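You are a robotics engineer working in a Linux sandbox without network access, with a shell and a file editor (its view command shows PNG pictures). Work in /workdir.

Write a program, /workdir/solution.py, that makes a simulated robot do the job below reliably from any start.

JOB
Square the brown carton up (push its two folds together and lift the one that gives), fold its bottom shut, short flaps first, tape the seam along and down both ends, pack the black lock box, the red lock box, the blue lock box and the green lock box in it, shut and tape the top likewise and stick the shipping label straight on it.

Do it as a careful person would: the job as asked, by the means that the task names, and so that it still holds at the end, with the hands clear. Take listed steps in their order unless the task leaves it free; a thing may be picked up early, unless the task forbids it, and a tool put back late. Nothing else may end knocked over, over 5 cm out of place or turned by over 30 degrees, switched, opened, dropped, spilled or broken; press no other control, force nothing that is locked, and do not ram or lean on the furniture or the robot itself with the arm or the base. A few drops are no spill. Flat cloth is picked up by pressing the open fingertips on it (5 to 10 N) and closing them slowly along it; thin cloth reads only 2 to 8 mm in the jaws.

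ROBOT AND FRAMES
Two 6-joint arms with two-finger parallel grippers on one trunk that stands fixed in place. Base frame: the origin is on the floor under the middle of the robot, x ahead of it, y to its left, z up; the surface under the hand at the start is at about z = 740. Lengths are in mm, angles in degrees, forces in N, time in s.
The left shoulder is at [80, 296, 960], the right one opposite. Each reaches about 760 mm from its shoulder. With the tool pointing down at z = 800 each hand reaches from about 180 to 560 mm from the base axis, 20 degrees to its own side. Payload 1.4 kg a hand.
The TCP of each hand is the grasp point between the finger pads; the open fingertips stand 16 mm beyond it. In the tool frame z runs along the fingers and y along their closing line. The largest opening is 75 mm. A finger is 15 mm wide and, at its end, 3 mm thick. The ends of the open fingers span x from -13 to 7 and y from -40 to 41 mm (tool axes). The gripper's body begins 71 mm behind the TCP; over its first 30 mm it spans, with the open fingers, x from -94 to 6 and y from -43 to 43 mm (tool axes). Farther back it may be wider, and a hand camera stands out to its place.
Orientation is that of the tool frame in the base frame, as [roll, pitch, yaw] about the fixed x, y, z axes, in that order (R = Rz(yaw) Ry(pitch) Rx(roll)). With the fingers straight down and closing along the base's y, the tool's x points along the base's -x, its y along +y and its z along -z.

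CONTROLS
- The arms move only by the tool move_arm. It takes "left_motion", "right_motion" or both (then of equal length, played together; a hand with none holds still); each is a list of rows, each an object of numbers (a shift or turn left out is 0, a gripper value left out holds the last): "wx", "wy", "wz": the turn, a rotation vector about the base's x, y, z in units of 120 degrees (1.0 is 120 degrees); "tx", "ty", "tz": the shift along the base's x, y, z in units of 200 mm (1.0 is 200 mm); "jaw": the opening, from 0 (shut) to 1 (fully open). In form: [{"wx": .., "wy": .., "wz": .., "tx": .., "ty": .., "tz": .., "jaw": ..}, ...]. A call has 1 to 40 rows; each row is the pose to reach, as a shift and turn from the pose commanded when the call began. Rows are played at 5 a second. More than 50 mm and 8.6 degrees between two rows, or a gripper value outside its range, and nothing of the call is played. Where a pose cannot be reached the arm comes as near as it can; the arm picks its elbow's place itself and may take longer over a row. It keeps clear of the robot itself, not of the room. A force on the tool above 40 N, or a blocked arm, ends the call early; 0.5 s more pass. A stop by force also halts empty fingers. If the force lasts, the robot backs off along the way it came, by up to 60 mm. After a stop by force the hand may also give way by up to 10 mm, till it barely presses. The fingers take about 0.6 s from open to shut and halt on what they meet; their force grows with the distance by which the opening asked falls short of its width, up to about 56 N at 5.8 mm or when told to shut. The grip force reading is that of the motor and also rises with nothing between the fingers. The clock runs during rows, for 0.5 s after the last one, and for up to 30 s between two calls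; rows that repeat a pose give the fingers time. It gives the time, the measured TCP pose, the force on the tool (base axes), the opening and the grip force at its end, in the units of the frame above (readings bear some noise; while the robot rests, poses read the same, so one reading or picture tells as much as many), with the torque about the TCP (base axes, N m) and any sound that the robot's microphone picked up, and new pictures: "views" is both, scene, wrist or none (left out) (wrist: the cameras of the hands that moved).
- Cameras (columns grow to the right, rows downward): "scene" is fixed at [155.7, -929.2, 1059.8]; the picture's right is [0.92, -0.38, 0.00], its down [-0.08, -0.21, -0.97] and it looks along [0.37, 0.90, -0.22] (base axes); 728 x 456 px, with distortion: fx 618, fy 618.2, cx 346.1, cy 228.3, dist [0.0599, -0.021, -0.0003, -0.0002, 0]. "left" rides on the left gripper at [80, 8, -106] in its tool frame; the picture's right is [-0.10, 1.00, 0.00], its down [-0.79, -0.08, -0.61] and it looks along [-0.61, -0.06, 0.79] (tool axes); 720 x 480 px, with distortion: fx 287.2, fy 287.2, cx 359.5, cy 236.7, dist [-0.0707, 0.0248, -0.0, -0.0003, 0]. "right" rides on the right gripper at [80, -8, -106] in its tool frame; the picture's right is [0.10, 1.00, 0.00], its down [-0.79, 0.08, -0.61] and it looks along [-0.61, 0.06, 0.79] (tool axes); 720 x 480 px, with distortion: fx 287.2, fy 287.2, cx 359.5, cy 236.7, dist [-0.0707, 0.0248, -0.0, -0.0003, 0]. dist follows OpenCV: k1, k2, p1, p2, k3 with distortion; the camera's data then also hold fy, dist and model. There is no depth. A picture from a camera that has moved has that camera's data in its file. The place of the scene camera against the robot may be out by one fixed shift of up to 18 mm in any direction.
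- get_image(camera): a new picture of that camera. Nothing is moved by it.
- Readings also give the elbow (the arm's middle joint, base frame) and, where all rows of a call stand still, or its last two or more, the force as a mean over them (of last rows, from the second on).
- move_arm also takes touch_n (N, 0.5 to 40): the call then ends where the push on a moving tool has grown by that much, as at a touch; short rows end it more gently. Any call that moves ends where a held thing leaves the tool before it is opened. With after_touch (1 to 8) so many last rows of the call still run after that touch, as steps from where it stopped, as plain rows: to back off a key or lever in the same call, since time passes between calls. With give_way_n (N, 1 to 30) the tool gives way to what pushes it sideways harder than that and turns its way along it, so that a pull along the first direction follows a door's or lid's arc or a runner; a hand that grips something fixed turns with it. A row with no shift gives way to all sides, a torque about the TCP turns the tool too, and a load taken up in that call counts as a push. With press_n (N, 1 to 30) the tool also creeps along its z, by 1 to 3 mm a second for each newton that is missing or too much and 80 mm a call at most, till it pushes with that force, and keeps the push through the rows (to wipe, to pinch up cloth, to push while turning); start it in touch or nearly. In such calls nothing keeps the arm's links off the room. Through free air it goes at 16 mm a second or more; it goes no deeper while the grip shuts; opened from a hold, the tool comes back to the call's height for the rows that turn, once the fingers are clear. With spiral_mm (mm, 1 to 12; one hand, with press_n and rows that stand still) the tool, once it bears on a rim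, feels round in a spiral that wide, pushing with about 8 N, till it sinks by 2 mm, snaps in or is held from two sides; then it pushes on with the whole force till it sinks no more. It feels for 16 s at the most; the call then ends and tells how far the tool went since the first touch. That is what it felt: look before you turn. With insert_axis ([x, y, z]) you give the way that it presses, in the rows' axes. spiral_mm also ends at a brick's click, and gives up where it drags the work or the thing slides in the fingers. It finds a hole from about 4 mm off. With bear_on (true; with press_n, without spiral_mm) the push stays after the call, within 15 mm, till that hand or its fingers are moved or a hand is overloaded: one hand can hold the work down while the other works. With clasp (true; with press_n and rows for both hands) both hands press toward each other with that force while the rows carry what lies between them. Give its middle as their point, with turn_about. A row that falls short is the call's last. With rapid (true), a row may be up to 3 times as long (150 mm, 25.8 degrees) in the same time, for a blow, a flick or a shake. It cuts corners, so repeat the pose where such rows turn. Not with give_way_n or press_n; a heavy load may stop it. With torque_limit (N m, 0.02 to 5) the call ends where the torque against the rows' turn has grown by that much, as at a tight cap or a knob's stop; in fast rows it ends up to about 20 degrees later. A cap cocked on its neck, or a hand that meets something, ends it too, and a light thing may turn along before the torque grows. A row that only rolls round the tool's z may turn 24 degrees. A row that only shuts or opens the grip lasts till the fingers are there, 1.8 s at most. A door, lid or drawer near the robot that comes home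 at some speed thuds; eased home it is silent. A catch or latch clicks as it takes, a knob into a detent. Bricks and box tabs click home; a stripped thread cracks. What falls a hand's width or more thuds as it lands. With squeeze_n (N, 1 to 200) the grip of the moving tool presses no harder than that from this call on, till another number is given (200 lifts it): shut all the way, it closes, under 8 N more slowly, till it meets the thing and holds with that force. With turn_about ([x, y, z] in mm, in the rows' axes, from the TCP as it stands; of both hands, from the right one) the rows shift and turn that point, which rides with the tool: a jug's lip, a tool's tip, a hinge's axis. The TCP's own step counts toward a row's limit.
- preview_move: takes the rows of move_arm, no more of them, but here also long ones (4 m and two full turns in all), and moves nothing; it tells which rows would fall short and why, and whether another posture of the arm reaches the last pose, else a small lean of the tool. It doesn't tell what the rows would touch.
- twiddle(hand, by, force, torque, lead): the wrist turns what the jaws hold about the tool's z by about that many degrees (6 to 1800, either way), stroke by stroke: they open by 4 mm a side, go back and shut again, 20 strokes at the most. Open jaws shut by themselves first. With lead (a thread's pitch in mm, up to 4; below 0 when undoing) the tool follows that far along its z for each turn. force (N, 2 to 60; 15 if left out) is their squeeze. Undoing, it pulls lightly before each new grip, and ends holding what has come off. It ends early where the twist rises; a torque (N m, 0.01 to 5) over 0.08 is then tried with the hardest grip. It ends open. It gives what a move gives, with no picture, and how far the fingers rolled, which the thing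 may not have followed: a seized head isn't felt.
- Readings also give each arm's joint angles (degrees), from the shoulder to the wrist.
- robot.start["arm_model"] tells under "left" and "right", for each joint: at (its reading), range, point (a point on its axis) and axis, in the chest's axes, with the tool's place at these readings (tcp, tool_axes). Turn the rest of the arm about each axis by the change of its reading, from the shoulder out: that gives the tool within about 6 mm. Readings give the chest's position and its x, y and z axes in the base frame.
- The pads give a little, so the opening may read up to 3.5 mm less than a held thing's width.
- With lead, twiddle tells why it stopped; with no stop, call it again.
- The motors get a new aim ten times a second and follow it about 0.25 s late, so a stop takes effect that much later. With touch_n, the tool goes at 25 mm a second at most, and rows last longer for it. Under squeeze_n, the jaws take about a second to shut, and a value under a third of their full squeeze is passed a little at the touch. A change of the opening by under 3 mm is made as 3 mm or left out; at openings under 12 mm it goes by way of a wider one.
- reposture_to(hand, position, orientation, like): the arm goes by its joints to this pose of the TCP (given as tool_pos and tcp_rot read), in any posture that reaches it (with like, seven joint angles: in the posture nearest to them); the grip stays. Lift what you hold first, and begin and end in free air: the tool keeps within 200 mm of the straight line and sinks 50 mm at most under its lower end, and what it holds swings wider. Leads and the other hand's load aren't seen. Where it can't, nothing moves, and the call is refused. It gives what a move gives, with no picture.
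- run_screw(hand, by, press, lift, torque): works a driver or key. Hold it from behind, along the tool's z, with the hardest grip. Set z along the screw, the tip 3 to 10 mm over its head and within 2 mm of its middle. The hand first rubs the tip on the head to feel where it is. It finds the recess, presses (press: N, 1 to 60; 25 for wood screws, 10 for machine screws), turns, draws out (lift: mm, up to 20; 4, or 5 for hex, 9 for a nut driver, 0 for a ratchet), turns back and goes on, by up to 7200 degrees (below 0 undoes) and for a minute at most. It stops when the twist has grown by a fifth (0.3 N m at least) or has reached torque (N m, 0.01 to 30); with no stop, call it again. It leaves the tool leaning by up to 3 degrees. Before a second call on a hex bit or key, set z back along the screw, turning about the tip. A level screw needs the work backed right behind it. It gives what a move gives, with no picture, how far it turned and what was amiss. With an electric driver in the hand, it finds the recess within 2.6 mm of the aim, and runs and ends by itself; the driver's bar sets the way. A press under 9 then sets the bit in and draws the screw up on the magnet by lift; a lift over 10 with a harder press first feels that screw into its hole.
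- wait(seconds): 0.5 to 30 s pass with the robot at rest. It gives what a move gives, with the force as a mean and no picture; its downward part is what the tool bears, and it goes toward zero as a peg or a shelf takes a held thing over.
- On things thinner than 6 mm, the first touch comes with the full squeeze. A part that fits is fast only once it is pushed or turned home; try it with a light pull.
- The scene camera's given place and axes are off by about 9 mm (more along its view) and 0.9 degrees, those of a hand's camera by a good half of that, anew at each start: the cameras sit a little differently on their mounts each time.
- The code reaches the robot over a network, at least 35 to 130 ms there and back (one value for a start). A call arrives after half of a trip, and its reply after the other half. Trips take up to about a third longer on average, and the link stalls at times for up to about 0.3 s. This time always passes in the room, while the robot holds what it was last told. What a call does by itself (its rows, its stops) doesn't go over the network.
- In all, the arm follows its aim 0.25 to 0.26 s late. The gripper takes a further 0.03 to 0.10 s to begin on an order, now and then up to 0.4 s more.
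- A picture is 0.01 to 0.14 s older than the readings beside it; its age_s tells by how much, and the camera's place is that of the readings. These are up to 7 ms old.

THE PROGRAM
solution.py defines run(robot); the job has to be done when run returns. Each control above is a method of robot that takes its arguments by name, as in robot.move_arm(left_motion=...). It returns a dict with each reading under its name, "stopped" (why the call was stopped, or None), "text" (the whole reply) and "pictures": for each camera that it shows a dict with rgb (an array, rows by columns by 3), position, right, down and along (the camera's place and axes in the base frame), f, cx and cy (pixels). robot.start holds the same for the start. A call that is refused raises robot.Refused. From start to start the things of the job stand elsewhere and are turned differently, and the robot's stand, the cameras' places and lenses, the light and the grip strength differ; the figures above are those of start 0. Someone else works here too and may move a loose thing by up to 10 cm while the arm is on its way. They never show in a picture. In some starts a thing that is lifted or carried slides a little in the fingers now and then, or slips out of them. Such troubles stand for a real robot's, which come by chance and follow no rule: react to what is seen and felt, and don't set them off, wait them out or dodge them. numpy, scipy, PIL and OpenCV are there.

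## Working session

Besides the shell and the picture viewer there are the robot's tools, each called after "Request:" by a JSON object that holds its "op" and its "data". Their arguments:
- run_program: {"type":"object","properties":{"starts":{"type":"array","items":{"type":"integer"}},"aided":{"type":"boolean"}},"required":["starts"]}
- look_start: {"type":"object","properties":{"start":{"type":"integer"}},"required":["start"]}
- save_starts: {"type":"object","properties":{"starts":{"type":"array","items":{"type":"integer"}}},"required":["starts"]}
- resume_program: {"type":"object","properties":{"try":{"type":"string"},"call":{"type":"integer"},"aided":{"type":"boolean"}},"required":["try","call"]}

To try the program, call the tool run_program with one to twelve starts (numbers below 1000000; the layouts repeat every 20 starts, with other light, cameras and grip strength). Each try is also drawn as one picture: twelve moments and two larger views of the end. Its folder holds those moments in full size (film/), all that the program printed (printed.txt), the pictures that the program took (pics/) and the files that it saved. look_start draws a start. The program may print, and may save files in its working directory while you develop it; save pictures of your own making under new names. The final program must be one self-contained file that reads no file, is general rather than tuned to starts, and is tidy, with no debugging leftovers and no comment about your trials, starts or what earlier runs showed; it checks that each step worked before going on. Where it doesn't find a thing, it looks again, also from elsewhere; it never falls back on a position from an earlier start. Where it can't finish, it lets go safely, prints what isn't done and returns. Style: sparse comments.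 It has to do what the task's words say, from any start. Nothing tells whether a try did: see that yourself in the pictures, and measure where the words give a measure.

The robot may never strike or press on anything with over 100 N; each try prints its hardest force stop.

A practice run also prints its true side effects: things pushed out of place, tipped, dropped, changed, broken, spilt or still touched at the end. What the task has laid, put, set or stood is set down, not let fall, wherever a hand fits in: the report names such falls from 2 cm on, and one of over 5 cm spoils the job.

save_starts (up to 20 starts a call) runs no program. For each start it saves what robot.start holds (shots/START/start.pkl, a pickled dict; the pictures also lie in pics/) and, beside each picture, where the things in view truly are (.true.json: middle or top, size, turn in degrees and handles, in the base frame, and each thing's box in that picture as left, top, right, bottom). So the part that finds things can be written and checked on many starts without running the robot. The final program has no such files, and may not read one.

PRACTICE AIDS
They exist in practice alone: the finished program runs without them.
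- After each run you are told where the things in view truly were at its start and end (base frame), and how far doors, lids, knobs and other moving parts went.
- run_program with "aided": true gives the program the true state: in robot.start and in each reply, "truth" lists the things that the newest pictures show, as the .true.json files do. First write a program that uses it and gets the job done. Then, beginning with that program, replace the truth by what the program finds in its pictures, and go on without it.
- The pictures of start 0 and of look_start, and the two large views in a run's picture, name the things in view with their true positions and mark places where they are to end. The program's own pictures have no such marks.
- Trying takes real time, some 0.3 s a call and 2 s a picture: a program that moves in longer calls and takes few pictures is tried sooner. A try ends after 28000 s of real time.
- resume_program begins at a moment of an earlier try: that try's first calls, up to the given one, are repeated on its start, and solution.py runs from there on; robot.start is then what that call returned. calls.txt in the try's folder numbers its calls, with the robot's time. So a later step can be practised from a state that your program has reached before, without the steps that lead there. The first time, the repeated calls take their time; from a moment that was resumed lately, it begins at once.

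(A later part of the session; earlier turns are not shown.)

View /workdir/v/s0.png

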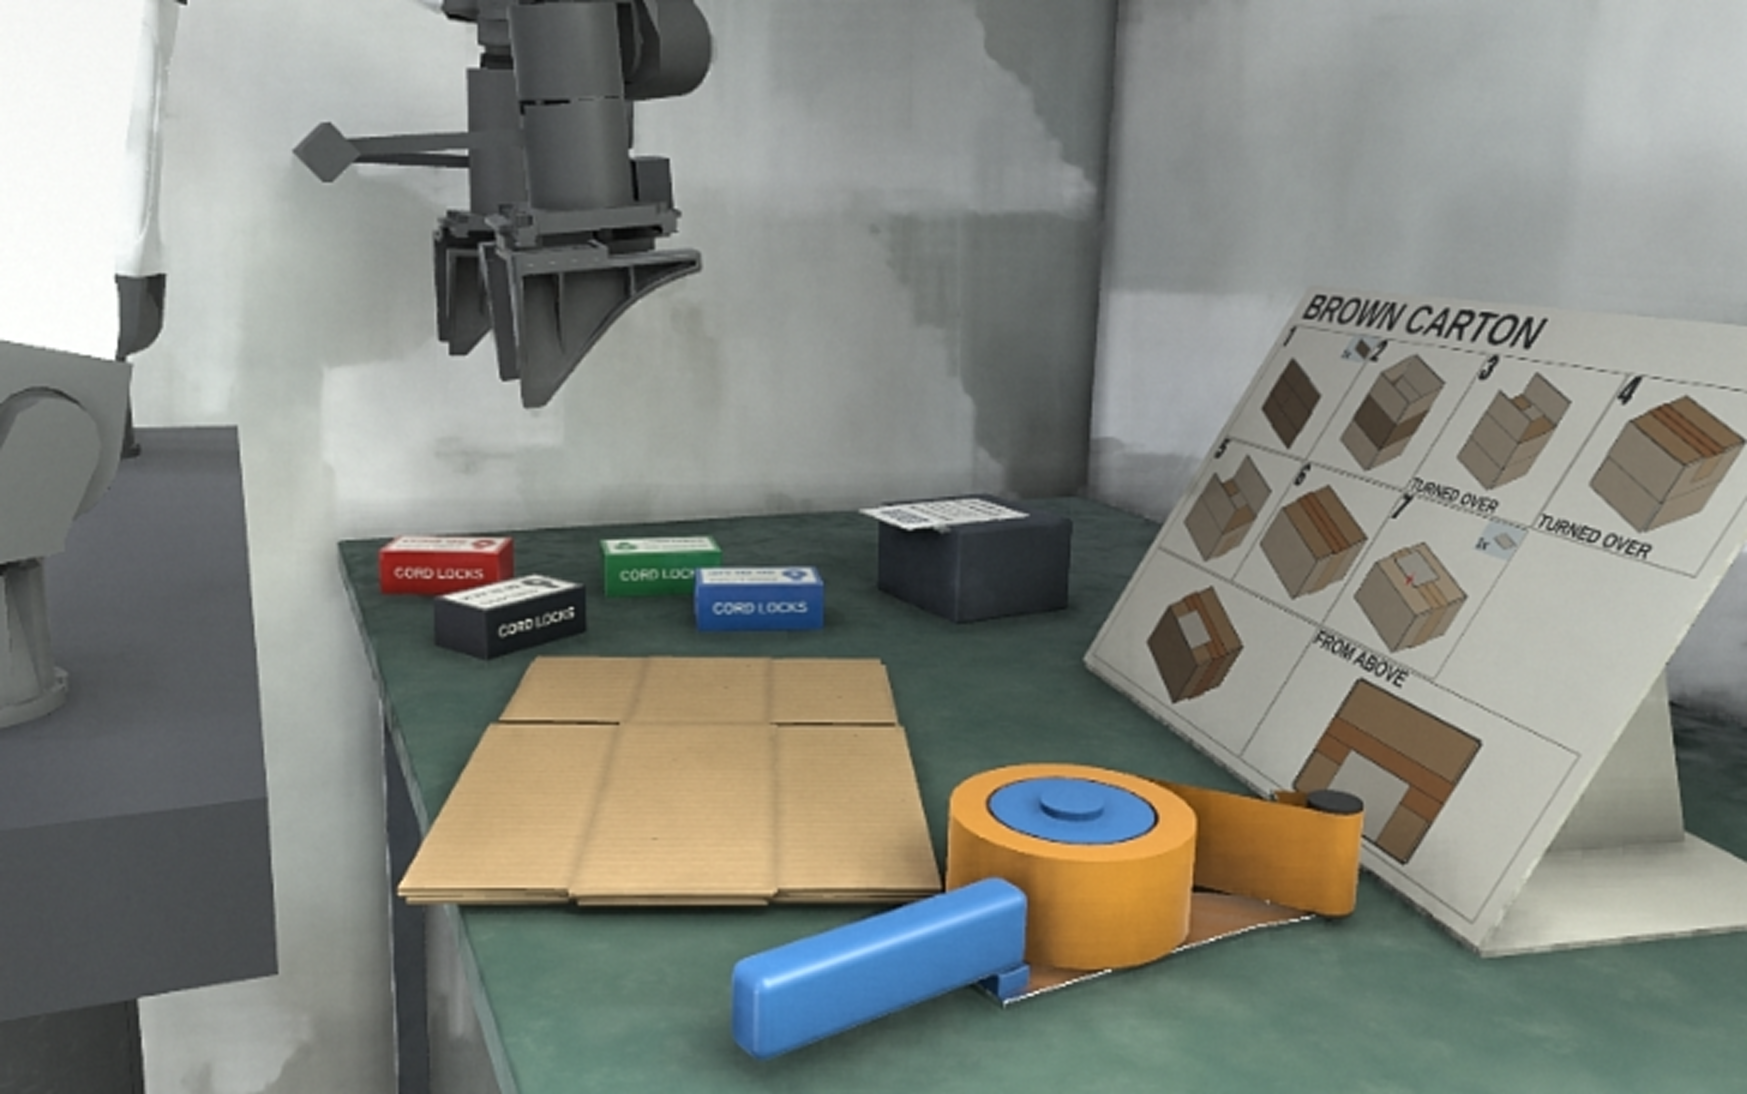

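View /workdir/v/scenes0.png

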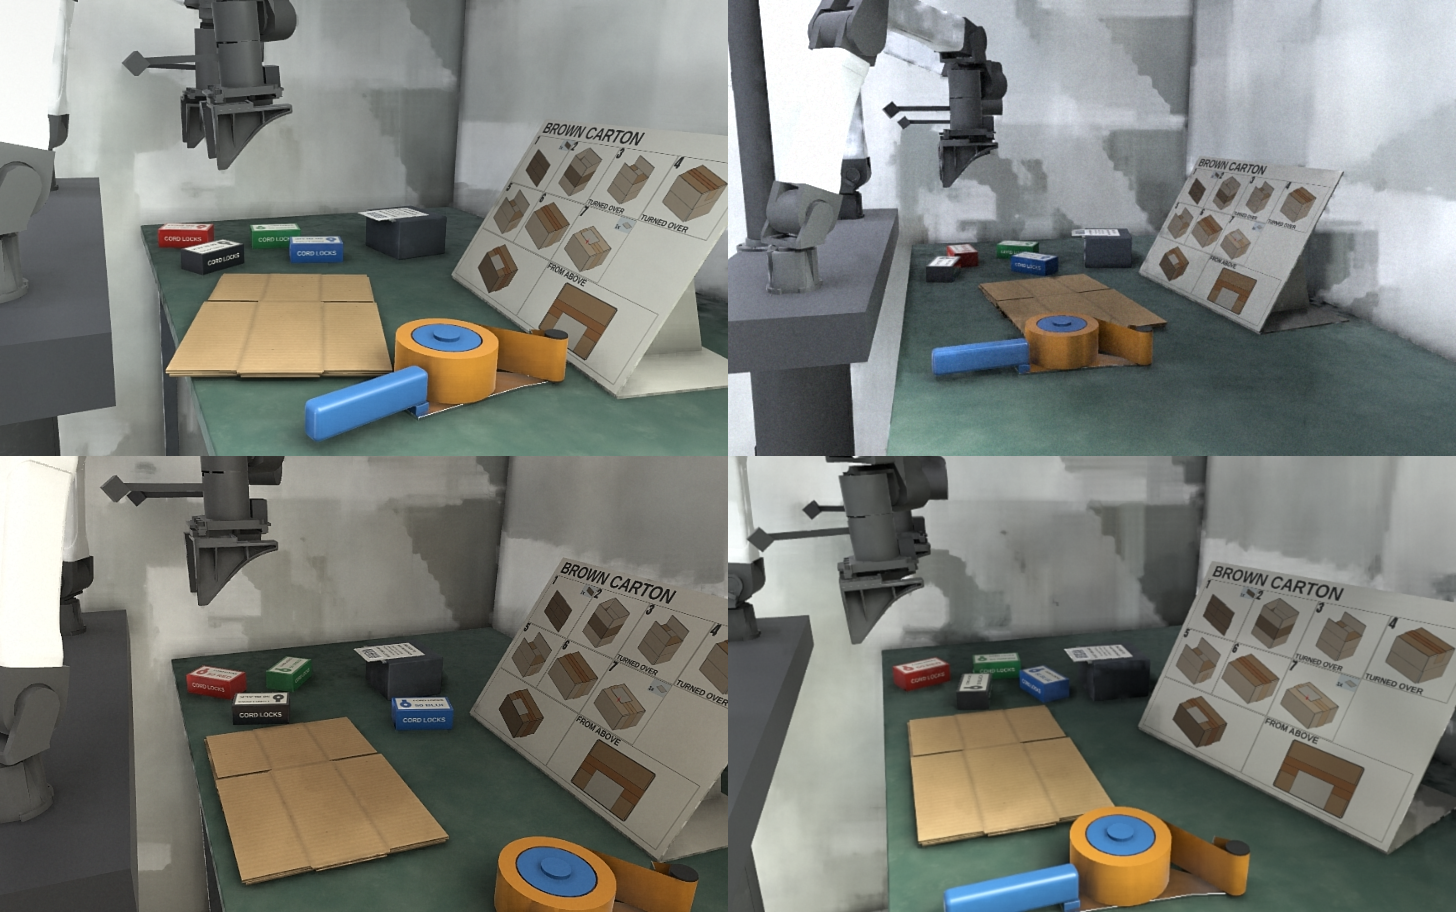

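View /workdir/v/scenes4.png

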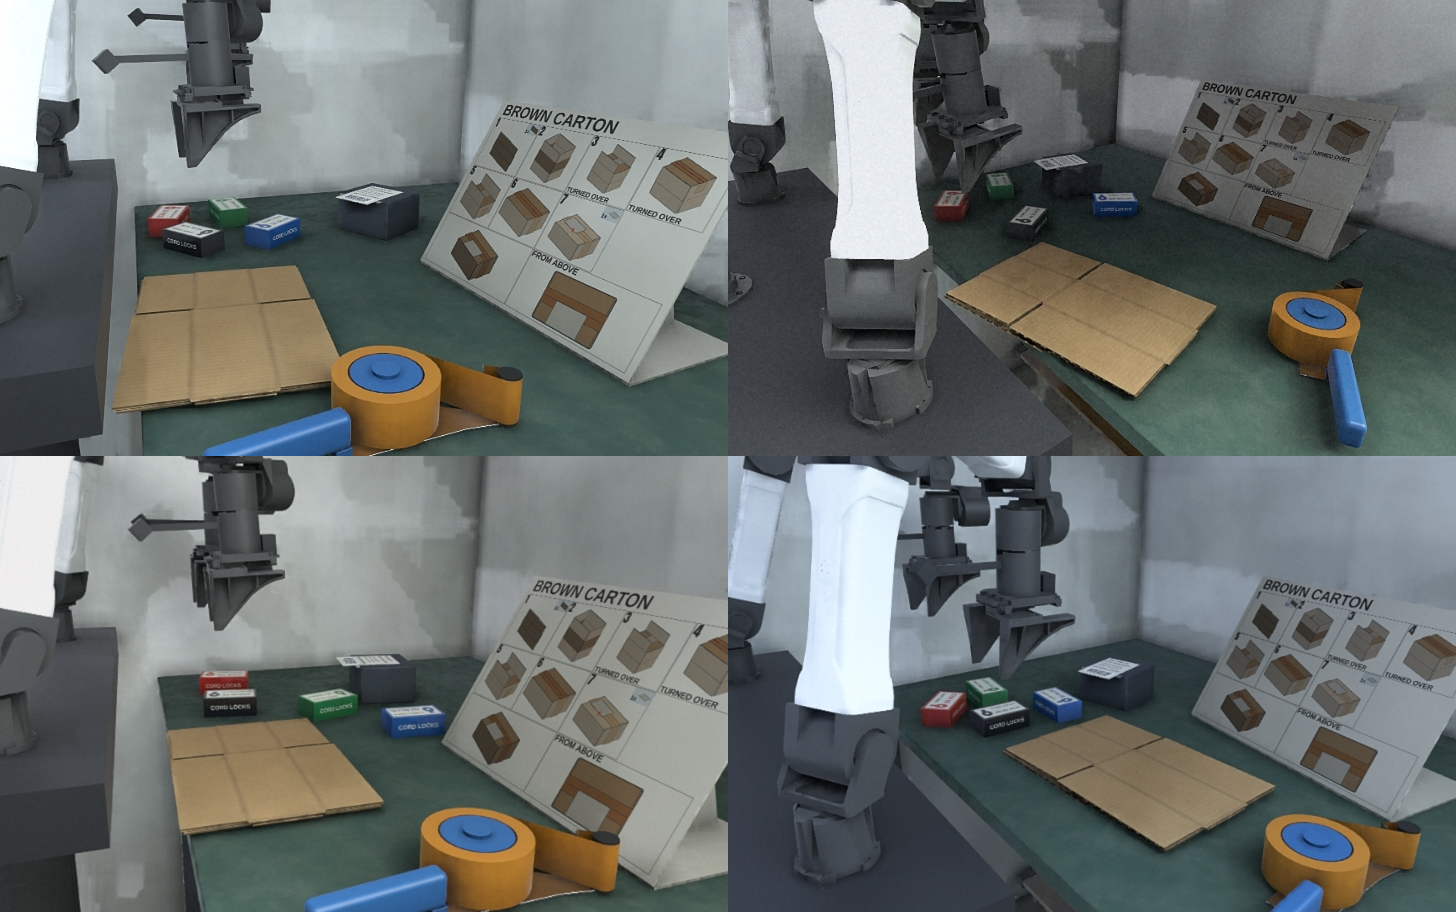

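```bash
cd /workdir; python3 -c "
import json,pickle
for i in range(20):
    T={}
    for c in ['scene','left','right']:
        for t in json.load(open(f'shots/{i}/pics/000_{c}.true.json'))['things']: T[t['name']]=t
    s=pickle.load(open(f'shots/{i}/start.pkl','rb'))
    print(i, 'cam',s['pictures']['scene']['position'], round(s['pictures']['scene']['f']), 'L',s['left_tool_pos'],'R',s['right_tool_pos'], s['chest position'])
    for n,t in T.items():
        if 'flap' in n or 'wall' in n: continue
        print('    ',n,t.get('centre',t.get('top')),t['size'],t['yaw'])
"; python3 -c "
import json
T={}
for c in ['scene','left','right']:
    for t in json.load(open(f'/workdir/shots/0/pics/000_{c}.true.json'))['things']: T[t['name']]=t
for t in T.values(): print(t)
"
```

```text
0 cam [ 155.7 -929.2 1059.8] 618 L [317.3, 235.6, 955.3] R [316.6, -99.3, 961.7] [0.0, -0.1, 960.0]
     brown carton [415.0, -91.0, 742.0] [220.0, 91.0, 4.0] -110.0
     black lock box [336.0, 121.0, 758.0] [95.0, 56.0, 36.0] -149.0
     brown carton inside [378.0, -78.0, 818.0] [208.0, 138.0] -110.0
     red lock box [314.0, 288.0, 758.0] [95.0, 56.0, 36.0] 158.0
     blue lock box [522.0, 112.0, 758.0] [95.0, 56.0, 36.0] 165.0
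     green lock box [478.0, 234.0, 758.0] [95.0, 56.0, 36.0] -9.0
     shipping label [679.0, 115.0, 815.0] [76.0, 114.0, 0.0] -83.0
1 cam [  243.7 -1196.9  1106.5] 618 L [280.2, 278.0, 955.0] R [273.6, -33.4, 985.0] [0.0, -0.1, 959.9]
     brown carton [470.0, -23.0, 742.0] [220.0, 91.0, 4.0] -82.0
     black lock box [268.0, 166.0, 758.0] [95.0, 56.0, 36.0] -104.0
     brown carton inside [430.0, -29.0, 818.0] [208.0, 138.0] -82.0
     red lock box [314.0, 290.0, 758.0] [95.0, 56.0, 36.0] 99.0
     blue lock box [472.0, 174.0, 758.0] [95.0, 56.0, 36.0] 136.0
     green lock box [455.0, 325.0, 758.0] [95.0, 56.0, 36.0] 154.0
     shipping label [630.0, 228.0, 815.0] [76.0, 114.0, 0.0] -102.0
     blue tape gun [391.0, -359.0, 769.0] [307.0, 125.0, 58.0] 5.0
2 cam [ 195.7 -896.5 1187.3] 606 L [296.4, 160.0, 980.7] R [267.8, -65.0, 1006.5] [0.2, 0.0, 960.0]
     brown carton [384.0, -91.0, 742.0] [220.0, 91.0, 4.0] -90.0
     black lock box [368.0, 74.0, 758.0] [95.0, 56.0, 36.0] 164.0
     brown carton inside [344.0, -91.0, 818.0] [208.0, 138.0] -90.0
     red lock box [311.0, 221.0, 758.0] [95.0, 56.0, 36.0] -41.0
     blue lock box [620.0, -31.0, 758.0] [95.0, 56.0, 36.0] -16.0
     green lock box [453.0, 223.0, 758.0] [95.0, 56.0, 36.0] 52.0
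     shipping label [625.0, 130.0, 815.0] [76.0, 114.0, 0.0] -90.0
3 cam [ 312.2 -890.2 1195.6] 612 L [301.7, 254.7, 955.8] R [272.5, -37.9, 955.8] [-0.0, 0.0, 959.9]
     brown carton [449.0, -12.0, 742.0] [220.0, 91.0, 4.0] -90.0
     black lock box [455.0, 172.0, 758.0] [95.0, 56.0, 36.0] 76.0
     brown carton inside [410.0, -12.0, 818.0] [208.0, 138.0] -90.0
     red lock box [367.0, 295.0, 758.0] [95.0, 56.0, 36.0] 22.0
     blue lock box [587.0, 175.0, 758.0] [95.0, 56.0, 36.0] -74.0
     green lock box [517.0, 300.0, 758.0] [95.0, 56.0, 36.0] -6.0
     shipping label [691.0, 159.0, 815.0] [76.0, 114.0, 0.0] -93.0
4 cam [ 219.7 -915.4 1123.4] 618 L [314.3, 241.7, 1006.2] R [272.4, -42.7, 955.9] [-0.1, -0.0, 959.9]
     brown carton [309.0, -85.0, 742.0] [220.0, 91.0, 4.0] -95.0
     black lock box [288.0, 162.0, 758.0] [95.0, 56.0, 36.0] 129.0
     brown carton inside [269.0, -81.0, 818.0] [208.0, 138.0] -95.0
     red lock box [255.0, 291.0, 758.0] [95.0, 56.0, 36.0] -107.0
     blue lock box [433.0, 168.0, 758.0] [95.0, 56.0, 36.0] 39.0
     green lock box [371.0, 320.0, 758.0] [95.0, 56.0, 36.0] -83.0
     shipping label [622.0, 162.0, 815.0] [76.0, 114.0, 0.0] -58.0
5 cam [ -29.9 -661.7 1205.1] 491 L [288.3, 172.3, 1001.9] R [267.4, -43.2, 955.7] [-0.0, -0.1, 960.0]
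     brown carton [379.0, -85.0, 742.0] [220.0, 91.0, 4.0] -77.0
     black lock box [487.0, 115.0, 758.0] [95.0, 56.0, 36.0] 34.0
     brown carton inside [341.0, -94.0, 818.0] [208.0, 138.0] -77.0
     red lock box [404.0, 296.0, 758.0] [95.0, 56.0, 36.0] -128.0
     blue lock box [698.0, 78.0, 758.0] [95.0, 56.0, 36.0] -35.0
     green lock box [550.0, 336.0, 758.0] [95.0, 56.0, 36.0] -113.0
     shipping label [682.0, 259.0, 815.0] [76.0, 114.0, 0.0] -101.0
6 cam [ 202.2 -982.  1095.7] 618 L [309.0, 124.6, 956.4] R [312.5, -100.8, 957.1] [0.1, 0.1, 960.0]
     brown carton [355.0, -82.0, 742.0] [220.0, 91.0, 4.0] -91.0
     black lock box [356.0, 122.0, 758.0] [95.0, 56.0, 36.0] -10.0
     brown carton inside [315.0, -81.0, 818.0] [208.0, 138.0] -91.0
     red lock box [367.0, 276.0, 758.0] [95.0, 56.0, 36.0] -13.0
     blue lock box [634.0, -77.0, 758.0] [95.0, 56.0, 36.0] 175.0
     green lock box [525.0, 58.0, 758.0] [95.0, 56.0, 36.0] -164.0
     shipping label [636.0, 149.0, 815.0] [76.0, 114.0, 0.0] -98.0
7 cam [ -19.4 -773.8 1176.7] 573 L [368.8, 248.3, 956.3] R [308.6, -126.9, 956.3] [0.0, 0.0, 959.9]
     brown carton [523.0, -95.0, 742.0] [220.0, 91.0, 4.0] -87.0
     black lock box [445.0, 103.0, 758.0] [95.0, 56.0, 36.0] -2.0
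     brown carton inside [483.0, -97.0, 818.0] [208.0, 138.0] -87.0
     red lock box [380.0, 206.0, 758.0] [95.0, 56.0, 36.0] 46.0
     blue lock box [571.0, 100.0, 758.0] [95.0, 56.0, 36.0] 88.0
     green lock box [486.0, 235.0, 758.0] [95.0, 56.0, 36.0] 84.0
     shipping label [693.0, 87.0, 815.0] [76.0, 114.0, 0.0] -74.0
8 cam [  88.5 -942.9 1200.4] 604 L [316.2, 113.9, 955.8] R [314.8, -108.6, 956.2] [-0.1, -0.0, 960.1]
     brown carton [354.0, -147.0, 742.0] [220.0, 91.0, 4.0] -62.0
     black lock box [311.0, 46.0, 758.0] [95.0, 56.0, 36.0] -171.0
     brown carton inside [319.0, -166.0, 818.0] [208.0, 138.0] -62.0
     red lock box [310.0, 198.0, 758.0] [95.0, 56.0, 36.0] 73.0
     blue lock box [492.0, 44.0, 758.0] [95.0, 56.0, 36.0] -3.0
     green lock box [535.0, 201.0, 758.0] [95.0, 56.0, 36.0] 133.0
     shipping label [624.0, 54.0, 815.0] [76.0, 114.0, 0.0] -89.0
9 cam [ 133.4 -909.7 1088.5] 584 L [310.9, 130.4, 956.0] R [322.9, -91.3, 955.8] [-0.2, -0.0, 960.1]
     brown carton [350.0, -153.0, 742.0] [220.0, 91.0, 4.0] -64.0
     black lock box [356.0, 72.0, 758.0] [95.0, 56.0, 36.0] -152.0
     brown carton inside [314.0, -170.0, 818.0] [208.0, 138.0] -64.0
     red lock box [376.0, 255.0, 758.0] [95.0, 56.0, 36.0] -93.0
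     blue lock box [488.0, 93.0, 758.0] [95.0, 56.0, 36.0] 171.0
     green lock box [542.0, 217.0, 758.0] [95.0, 56.0, 36.0] 120.0
     shipping label [675.0, 123.0, 815.0] [76.0, 114.0, 0.0] -112.0
10 cam [ 222.8 -867.8 1050.1] 618 L [302.1, 257.9, 955.3] R [327.0, -76.8, 956.4] [-0.1, 0.1, 960.2]
     brown carton [430.0, -65.0, 742.0] [220.0, 91.0, 4.0] -90.0
     black lock box [611.0, 37.0, 758.0] [95.0, 56.0, 36.0] 51.0
     brown carton inside [390.0, -65.0, 818.0] [208.0, 138.0] -90.0
     red lock box [336.0, 319.0, 758.0] [95.0, 56.0, 36.0] -31.0
     blue lock box [466.0, 320.0, 758.0] [95.0, 56.0, 36.0] 167.0
     green lock box [428.0, 144.0, 758.0] [95.0, 56.0, 36.0] 33.0
     shipping label [625.0, 180.0, 815.0] [76.0, 114.0, 0.0] -90.0
11 cam [ 573.2  209.9 1735.8] 449 L [280.0, 430.0, 953.0] R [297.7, -151.1, 1006.8] [0.0, -0.0, 960.0]
     brown carton [377.0, -212.0, 742.0] [220.0, 91.0, 4.0] -144.0
     black lock box [431.0, 20.0, 758.0] [95.0, 56.0, 36.0] 5.0
     brown carton inside [354.0, -181.0, 818.0] [208.0, 138.0] -144.0
     red lock box [532.0, 108.0, 758.0] [95.0, 56.0, 36.0] -102.0
     blue lock box [521.0, -86.0, 758.0] [95.0, 56.0, 36.0] -52.0
     green lock box [702.0, 43.0, 758.0] [95.0, 56.0, 36.0] 33.0
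     shipping label [709.0, -85.0, 815.0] [76.0, 114.0, 0.0] -144.0
     carton leaflet [544.0, -434.0, 873.0] [420.0, 193.0, 265.0] -153.0
12 cam [ 114.9 -705.2 1291.7] 503 L [284.7, 277.2, 982.7] R [270.2, -32.3, 956.6] [-0.1, 0.0, 960.1]
     brown carton [413.0, -37.0, 742.0] [220.0, 91.0, 4.0] -66.0
     black lock box [361.0, 239.0, 758.0] [95.0, 56.0, 36.0] 33.0
     brown carton inside [377.0, -53.0, 818.0] [208.0, 138.0] -66.0
     red lock box [391.0, 420.0, 758.0] [95.0, 56.0, 36.0] 7.0
     blue lock box [494.0, 169.0, 758.0] [95.0, 56.0, 36.0] 152.0
     green lock box [568.0, 338.0, 758.0] [95.0, 56.0, 36.0] -69.0
     shipping label [673.0, 209.0, 815.0] [76.0, 114.0, 0.0] -86.0
13 cam [ 201.6 -940.  1208. ] 618 L [302.5, 139.4, 1009.2] R [315.3, -110.4, 989.7] [0.0, 0.1, 960.0]
     black lock box [527.0, 198.0, 758.0] [95.0, 56.0, 36.0] -124.0
     brown carton inside [432.0, -125.0, 818.0] [208.0, 138.0] -104.0
     red lock box [322.0, 85.0, 758.0] [95.0, 56.0, 36.0] 173.0
     blue lock box [528.0, 54.0, 758.0] [95.0, 56.0, 36.0] 11.0
     green lock box [340.0, 259.0, 758.0] [95.0, 56.0, 36.0] -106.0
     shipping label [650.0, 90.0, 815.0] [76.0, 114.0, 0.0] -87.0
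14 cam [  131.9 -1121.4  1390.9] 618 L [295.3, 156.8, 1009.2] R [316.8, -104.0, 978.6] [-0.1, 0.1, 959.9]
     brown carton [326.0, -115.0, 742.0] [220.0, 91.0, 4.0] -80.0
     black lock box [311.0, 66.0, 758.0] [95.0, 56.0, 36.0] 10.0
     brown carton inside [287.0, -121.0, 818.0] [208.0, 138.0] -80.0
     red lock box [326.0, 274.0, 758.0] [95.0, 56.0, 36.0] 41.0
     blue lock box [462.0, 65.0, 758.0] [95.0, 56.0, 36.0] -7.0
     green lock box [477.0, 172.0, 758.0] [95.0, 56.0, 36.0] -21.0
     shipping label [651.0, 146.0, 815.0] [76.0, 114.0, 0.0] -67.0
15 cam [ 388.1 -875.6 1191.3] 544 L [381.7, 192.8, 956.5] R [269.2, -62.6, 981.8] [-0.0, 0.1, 960.1]
     brown carton [423.0, -126.0, 742.0] [220.0, 91.0, 4.0] -96.0
     black lock box [404.0, 83.0, 758.0] [95.0, 56.0, 36.0] 138.0
     brown carton inside [384.0, -122.0, 818.0] [208.0, 138.0] -96.0
     red lock box [397.0, 272.0, 758.0] [95.0, 56.0, 36.0] -144.0
     blue lock box [534.0, 112.0, 758.0] [95.0, 56.0, 36.0] 136.0
     green lock box [583.0, 235.0, 758.0] [95.0, 56.0, 36.0] -87.0
     shipping label [669.0, 205.0, 815.0] [76.0, 114.0, 0.0] -83.0
     label feeder [695.0, 208.0, 777.0] [120.0, 118.0, 75.0] -83.0
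16 cam [  78.8 -812.  1151.5] 509 L [353.0, 179.3, 955.6] R [324.6, -79.2, 956.7] [0.1, 0.0, 960.0]
     brown carton [283.0, -119.0, 742.0] [220.0, 91.0, 4.0] -82.0
     black lock box [450.0, 105.0, 758.0] [95.0, 56.0, 36.0] -17.0
     brown carton inside [244.0, -125.0, 818.0] [208.0, 138.0] -82.0
     red lock box [338.0, 258.0, 758.0] [95.0, 56.0, 36.0] 2.0
     blue lock box [576.0, -11.0, 758.0] [95.0, 56.0, 36.0] -156.0
     green lock box [289.0, 87.0, 758.0] [95.0, 56.0, 36.0] -9.0
     shipping label [461.0, 264.0, 815.0] [76.0, 114.0, 0.0] -117.0
     label feeder [484.0, 253.0, 777.0] [120.0, 118.0, 75.0] -117.0
17 cam [ -99.2 -727.8 1201.3] 570 L [360.8, 169.4, 956.2] R [317.7, -100.6, 956.6] [-0.2, -0.0, 959.9]
     brown carton [409.0, -91.0, 742.0] [220.0, 91.0, 4.0] -93.0
     black lock box [443.0, 103.0, 758.0] [95.0, 56.0, 36.0] 25.0
     brown carton inside [370.0, -89.0, 818.0] [208.0, 138.0] -93.0
     red lock box [301.0, 187.0, 758.0] [95.0, 56.0, 36.0] 164.0
     blue lock box [656.0, -24.0, 758.0] [95.0, 56.0, 36.0] -93.0
     green lock box [470.0, 205.0, 758.0] [95.0, 56.0, 36.0] -12.0
     shipping label [640.0, 121.0, 815.0] [76.0, 114.0, 0.0] -82.0
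18 cam [ 229.7 -912.  1111.7] 615 L [340.7, 204.2, 956.0] R [310.1, -119.5, 956.5] [0.1, -0.1, 960.1]
     brown carton [480.0, -115.0, 742.0] [220.0, 91.0, 4.0] -90.0
     black lock box [571.0, 267.0, 758.0] [95.0, 56.0, 36.0] -100.0
     brown carton inside [440.0, -115.0, 818.0] [208.0, 138.0] -90.0
     red lock box [352.0, 182.0, 758.0] [95.0, 56.0, 36.0] 88.0
     blue lock box [446.0, 82.0, 758.0] [95.0, 56.0, 36.0] -179.0
     green lock box [540.0, 168.0, 758.0] [95.0, 56.0, 36.0] -9.0
     shipping label [675.0, 130.0, 815.0] [76.0, 114.0, 0.0] -90.0
19 cam [ 528.2  346.  2089.8] 516 L [319.3, 103.8, 955.6] R [325.2, -224.2, 992.2] [0.0, 0.1, 960.1]
     brown carton [327.0, -166.0, 742.0] [220.0, 91.0, 4.0] -119.0
     black lock box [467.0, -10.0, 758.0] [95.0, 56.0, 36.0] -30.0
     brown carton inside [292.0, -146.0, 818.0] [208.0, 138.0] -119.0
     red lock box [578.0, 158.0, 758.0] [95.0, 56.0, 36.0] -157.0
     blue lock box [649.0, 34.0, 758.0] [95.0, 56.0, 36.0] -91.0
     green lock box [581.0, -233.0, 758.0] [95.0, 56.0, 36.0] 19.0
     shipping label [676.0, -105.0, 815.0] [76.0, 114.0, 0.0] -145.0
     carton leaflet [537.0, -563.0, 873.0] [420.0, 193.0, 265.0] -145.0
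{'name': 'brown carton', 'centre': [415.0, -91.0, 742.0], 'size': [220.0, 91.0, 4.0], 'yaw': -110.0, 'tilt': 0, 'foot_top_z': [740.0, 743.0]}
{'name': 'black lock box', 'centre': [336.0, 121.0, 758.0], 'size': [95.0, 56.0, 36.0], 'yaw': -149.0, 'tilt': 0, 'foot_top_z': [740.0, 776.0], 'box': [489, 78, 563, 185]}
{'name': 'brown carton inside', 'top': [378.0, -78.0, 818.0], 'size': [208.0, 138.0], 'yaw': -110.0}
{'name': 'red lock box', 'centre': [314.0, 288.0, 758.0], 'size': [95.0, 56.0, 36.0], 'yaw': 158.0, 'tilt': 0, 'foot_top_z': [740.0, 776.0], 'box': [602, 66, 732, 174]}
{'name': 'blue lock box', 'centre': [522.0, 112.0, 758.0], 'size': [95.0, 56.0, 36.0], 'yaw': 165.0, 'tilt': 0, 'foot_top_z': [740.0, 776.0], 'box': [453, 216, 504, 266]}
{'name': 'green lock box', 'centre': [478.0, 234.0, 758.0], 'size': [95.0, 56.0, 36.0], 'yaw': -9.0, 'tilt': 0, 'foot_top_z': [740.0, 776.0], 'box': [512, 195, 595, 262]}
{'name': 'shipping label', 'centre': [679.0, 115.0, 815.0], 'size': [76.0, 114.0, 0.0], 'yaw': -83.0, 'tilt': 0, 'foot_top_z': [814.0, 816.0], 'box': [424, 320, 434, 352]}
{'name': 'brown carton front bottom flap', 'centre': [336.0, -63.0, 742.0], 'handles': [[320.0, -20.0, 742.0]], 'moves': 'turns', 'axis': [0.34, 0.94, 0.0], 'pivot': [372.0, -76.0, 742.0], 'now': 0.0, 'shut_open': [90.0, 0.0], 'box': [272, 36, 463, 138]}
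{'name': 'brown carton left bottom flap', 'centre': [352.0, -31.0, 748.0], 'handles': [[316.0, -44.0, 749.0]], 'moves': 'turns', 'axis': [-0.34, -0.94, 0.03], 'pivot': [388.0, -44.0, 748.0], 'now': 0.0, 'shut_open': [90.0, 0.0], 'box': [318, 75, 463, 184]}
{'name': 'brown carton back bottom flap', 'centre': [286.0, -204.0, 751.0], 'handles': [[246.0, -228.0, 751.0]], 'moves': 'turns', 'axis': [-0.34, -0.94, 0.0], 'pivot': [322.0, -217.0, 751.0], 'now': 0.0, 'shut_open': [90.0, 0.0], 'box': [68, -11, 340, 143]}
{'name': 'brown carton left wall', 'centre': [427.0, -58.0, 748.0], 'moves': 'turns', 'axis': [-0.94, 0.34, 0.0], 'pivot': [402.0, -129.0, 749.0], 'now': 2.0, 'shut_open': [90.0, 0.0], 'box': [295, 143, 428, 230]}
{'name': 'brown carton back wall', 'centre': [365.0, -232.0, 751.0], 'moves': 'turns', 'axis': [-0.94, 0.34, 0.0], 'pivot': [328.0, -336.0, 749.0], 'now': 178.0, 'shut_open': [90.0, 0.0], 'box': [75, 46, 319, 205]}
{'name': 'brown carton right bottom flap', 'centre': [278.0, -239.0, 744.0], 'handles': [[258.0, -206.0, 744.0]], 'moves': 'turns', 'axis': [0.34, 0.94, -0.03], 'pivot': [314.0, -251.0, 744.0], 'now': -0.0, 'shut_open': [90.0, 0.0]}
{'name': 'brown carton right wall', 'centre': [353.0, -266.0, 744.0], 'moves': 'turns', 'axis': [-0.94, 0.34, 0.0], 'pivot': [378.0, -195.0, 743.0], 'now': 2.0, 'shut_open': [90.0, 0.0]}
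{'name': 'brown carton left top flap', 'centre': [502.0, -85.0, 748.0], 'handles': [[530.0, -95.0, 748.0]], 'moves': 'turns', 'axis': [0.34, 0.94, -0.03], 'pivot': [467.0, -72.0, 748.0], 'now': 0.0, 'shut_open': [90.0, 0.0], 'box': [282, 201, 395, 263]}
{'name': 'brown carton front top flap', 'centre': [494.0, -120.0, 742.0], 'handles': [[522.0, -130.0, 742.0]], 'moves': 'turns', 'axis': [-0.34, -0.94, 0.0], 'pivot': [458.0, -107.0, 742.0], 'now': 0.0, 'shut_open': [90.0, 0.0], 'box': [282, 201, 296, 239]}
```

View /workdir/v/scenes8.png

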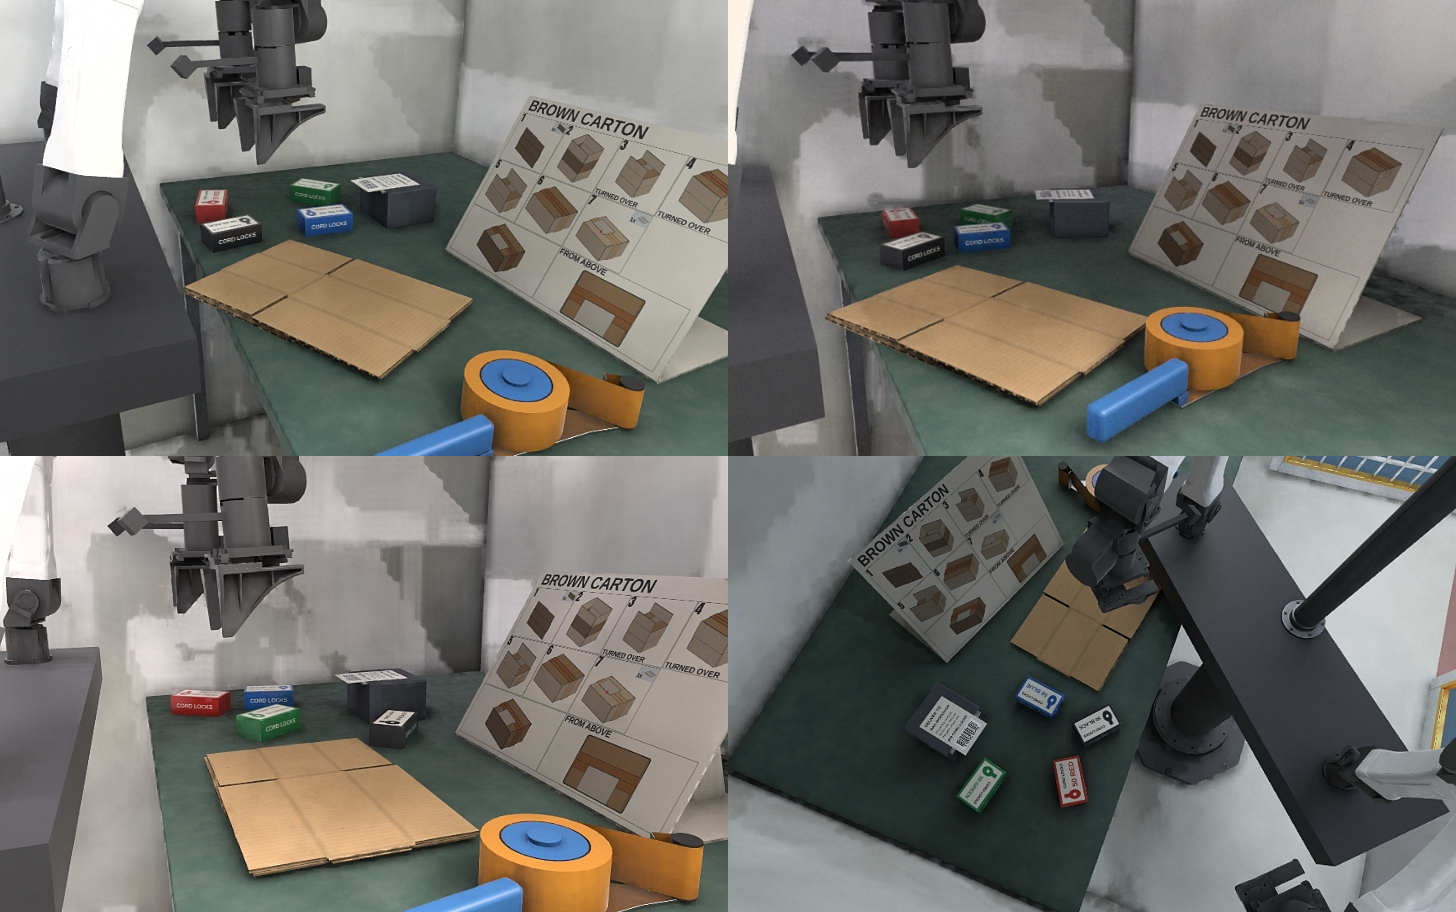

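View /workdir/v/scenes12.png

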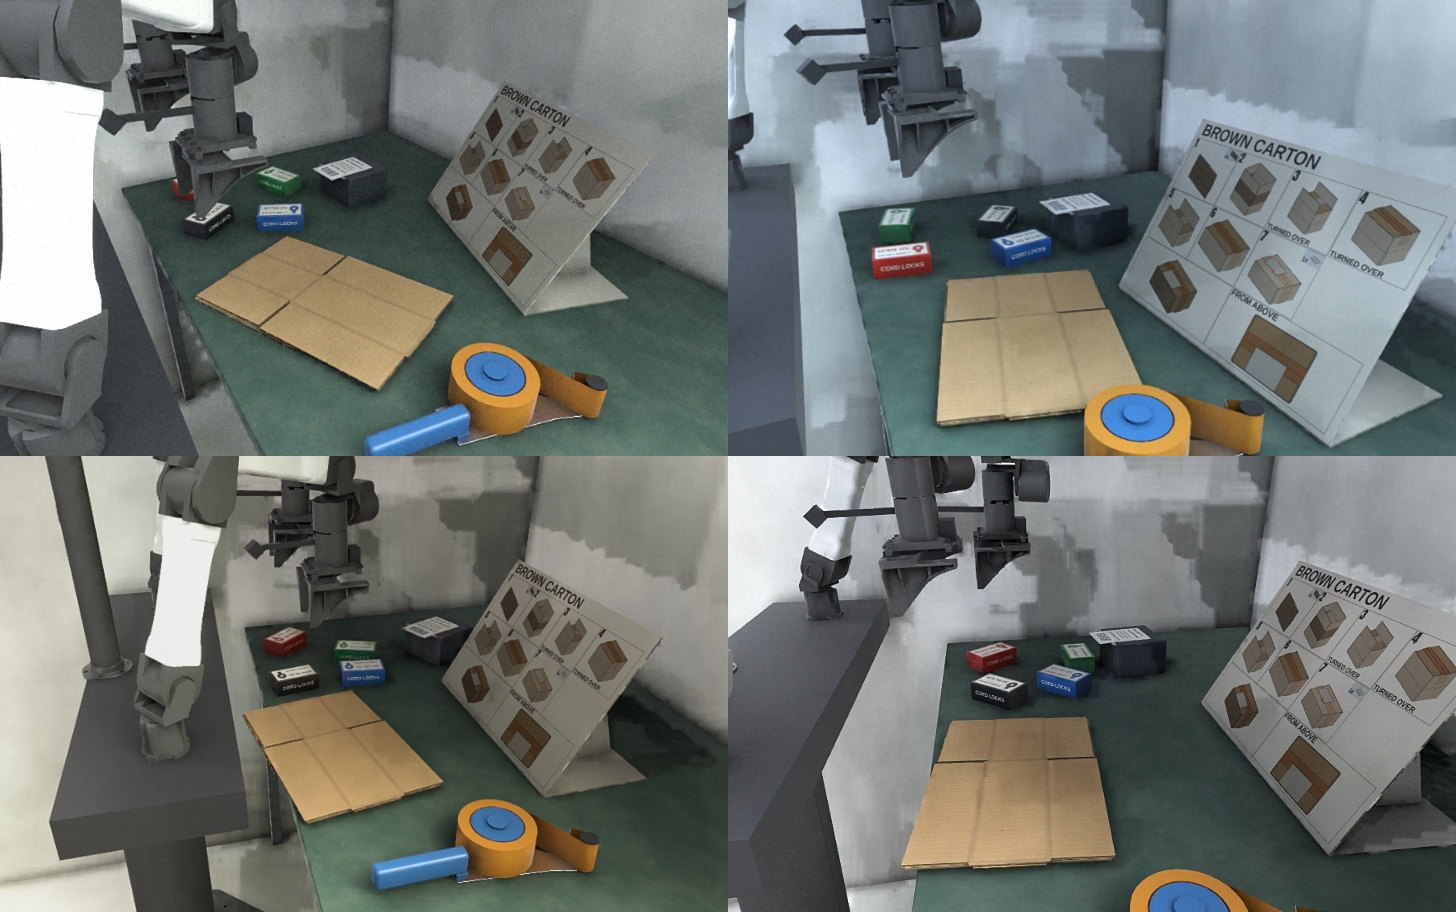

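View /workdir/v/scenes16.png

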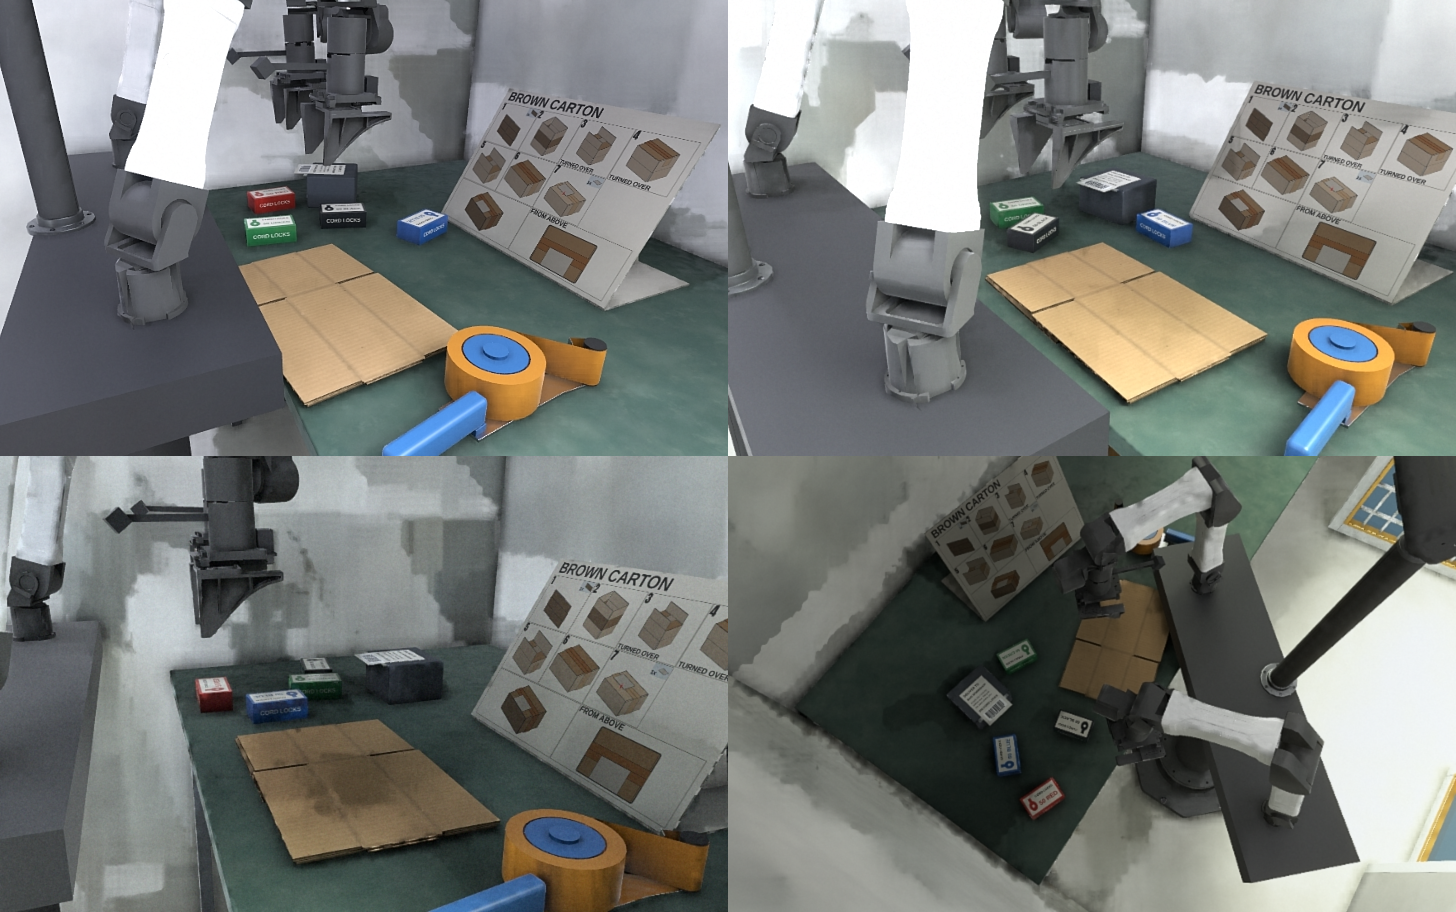

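```bash
mkdir -p /workdir/dev && cd /workdir && cat > solution.py <<'EOF'
import numpy as np, time, os, sys
from scipy.spatial.transform import Rotation as Ro

def rpy(a): return Ro.from_euler('xyz', a, degrees=True).as_matrix()
def rv(v): return Ro.from_rotvec(np.radians(v)).as_matrix()
DOWN = np.diag([-1., 1., -1.])

class B:
    def __init__(s, robot):
        s.r = robot; s.last = robot.start
        s.cmd = {h: (np.array(s.last[h+'_tool_pos']), rpy(s.last[h+'_tcp_rot'])) for h in ('left', 'right')}
    def go(s, h, p, R, views=None, jaw=None, **kw):
        p0, R0 = s.cmd[h]; p = np.array(p, float)
        w = Ro.from_matrix(R @ R0.T).as_rotvec(degrees=True); d = p-p0
        n = int(max(np.linalg.norm(d)/35, np.linalg.norm(w)/8, 1))+1
        rows = []
        for i in range(1, n+1):
            a = i/n
            row = dict(zip(['wx','wy','wz','tx','ty','tz'], map(float, np.r_[w*a/120, d*a/200])))
            if jaw is not None: row['jaw'] = jaw
            rows.append(row)
        rows += [rows[-1]]*2
        t = time.time()
        if views: kw['views'] = views
        s.last = s.r.move_arm(**{h+'_motion': rows}, **kw)
        s.cmd[h] = (p, R)
        print('---', h, p, 'real', round(time.time()-t, 2)); print(s.last['text'])
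        return s.last

def run(robot):
    print(os.getcwd(), os.listdir('.'), dir(robot))
    b = B(robot)
    print(robot.start.get('truth'))
    r = b.go('right', [400, -400, 960], DOWN, views='both')
    print(r.keys()); print(r.get('truth'))
    b.go('right', [480, -430, 860], rv([0, 20, 0]) @ DOWN, views='wrist')
    b.go('right', [560, -300, 900], rv([0, 0, -60]) @ DOWN, views='wrist')
    b.go('right', [450, -330, 830], rv([0, 0, -60]) @ DOWN, views='wrist')
    b.go('right', [500, -200, 1000], rv([0, -20, -10]) @ DOWN, views='wrist')
    b.go('left', [600, 130, 900], DOWN, views='wrist')
    b.go('left', [560, 130, 850], rv([0, -20, 0]) @ DOWN, views='wrist')
    r = robot.preview_move(left_motion=[dict(tx=2.0)])
    print(r)
EOF
```

```text
(no output)
```

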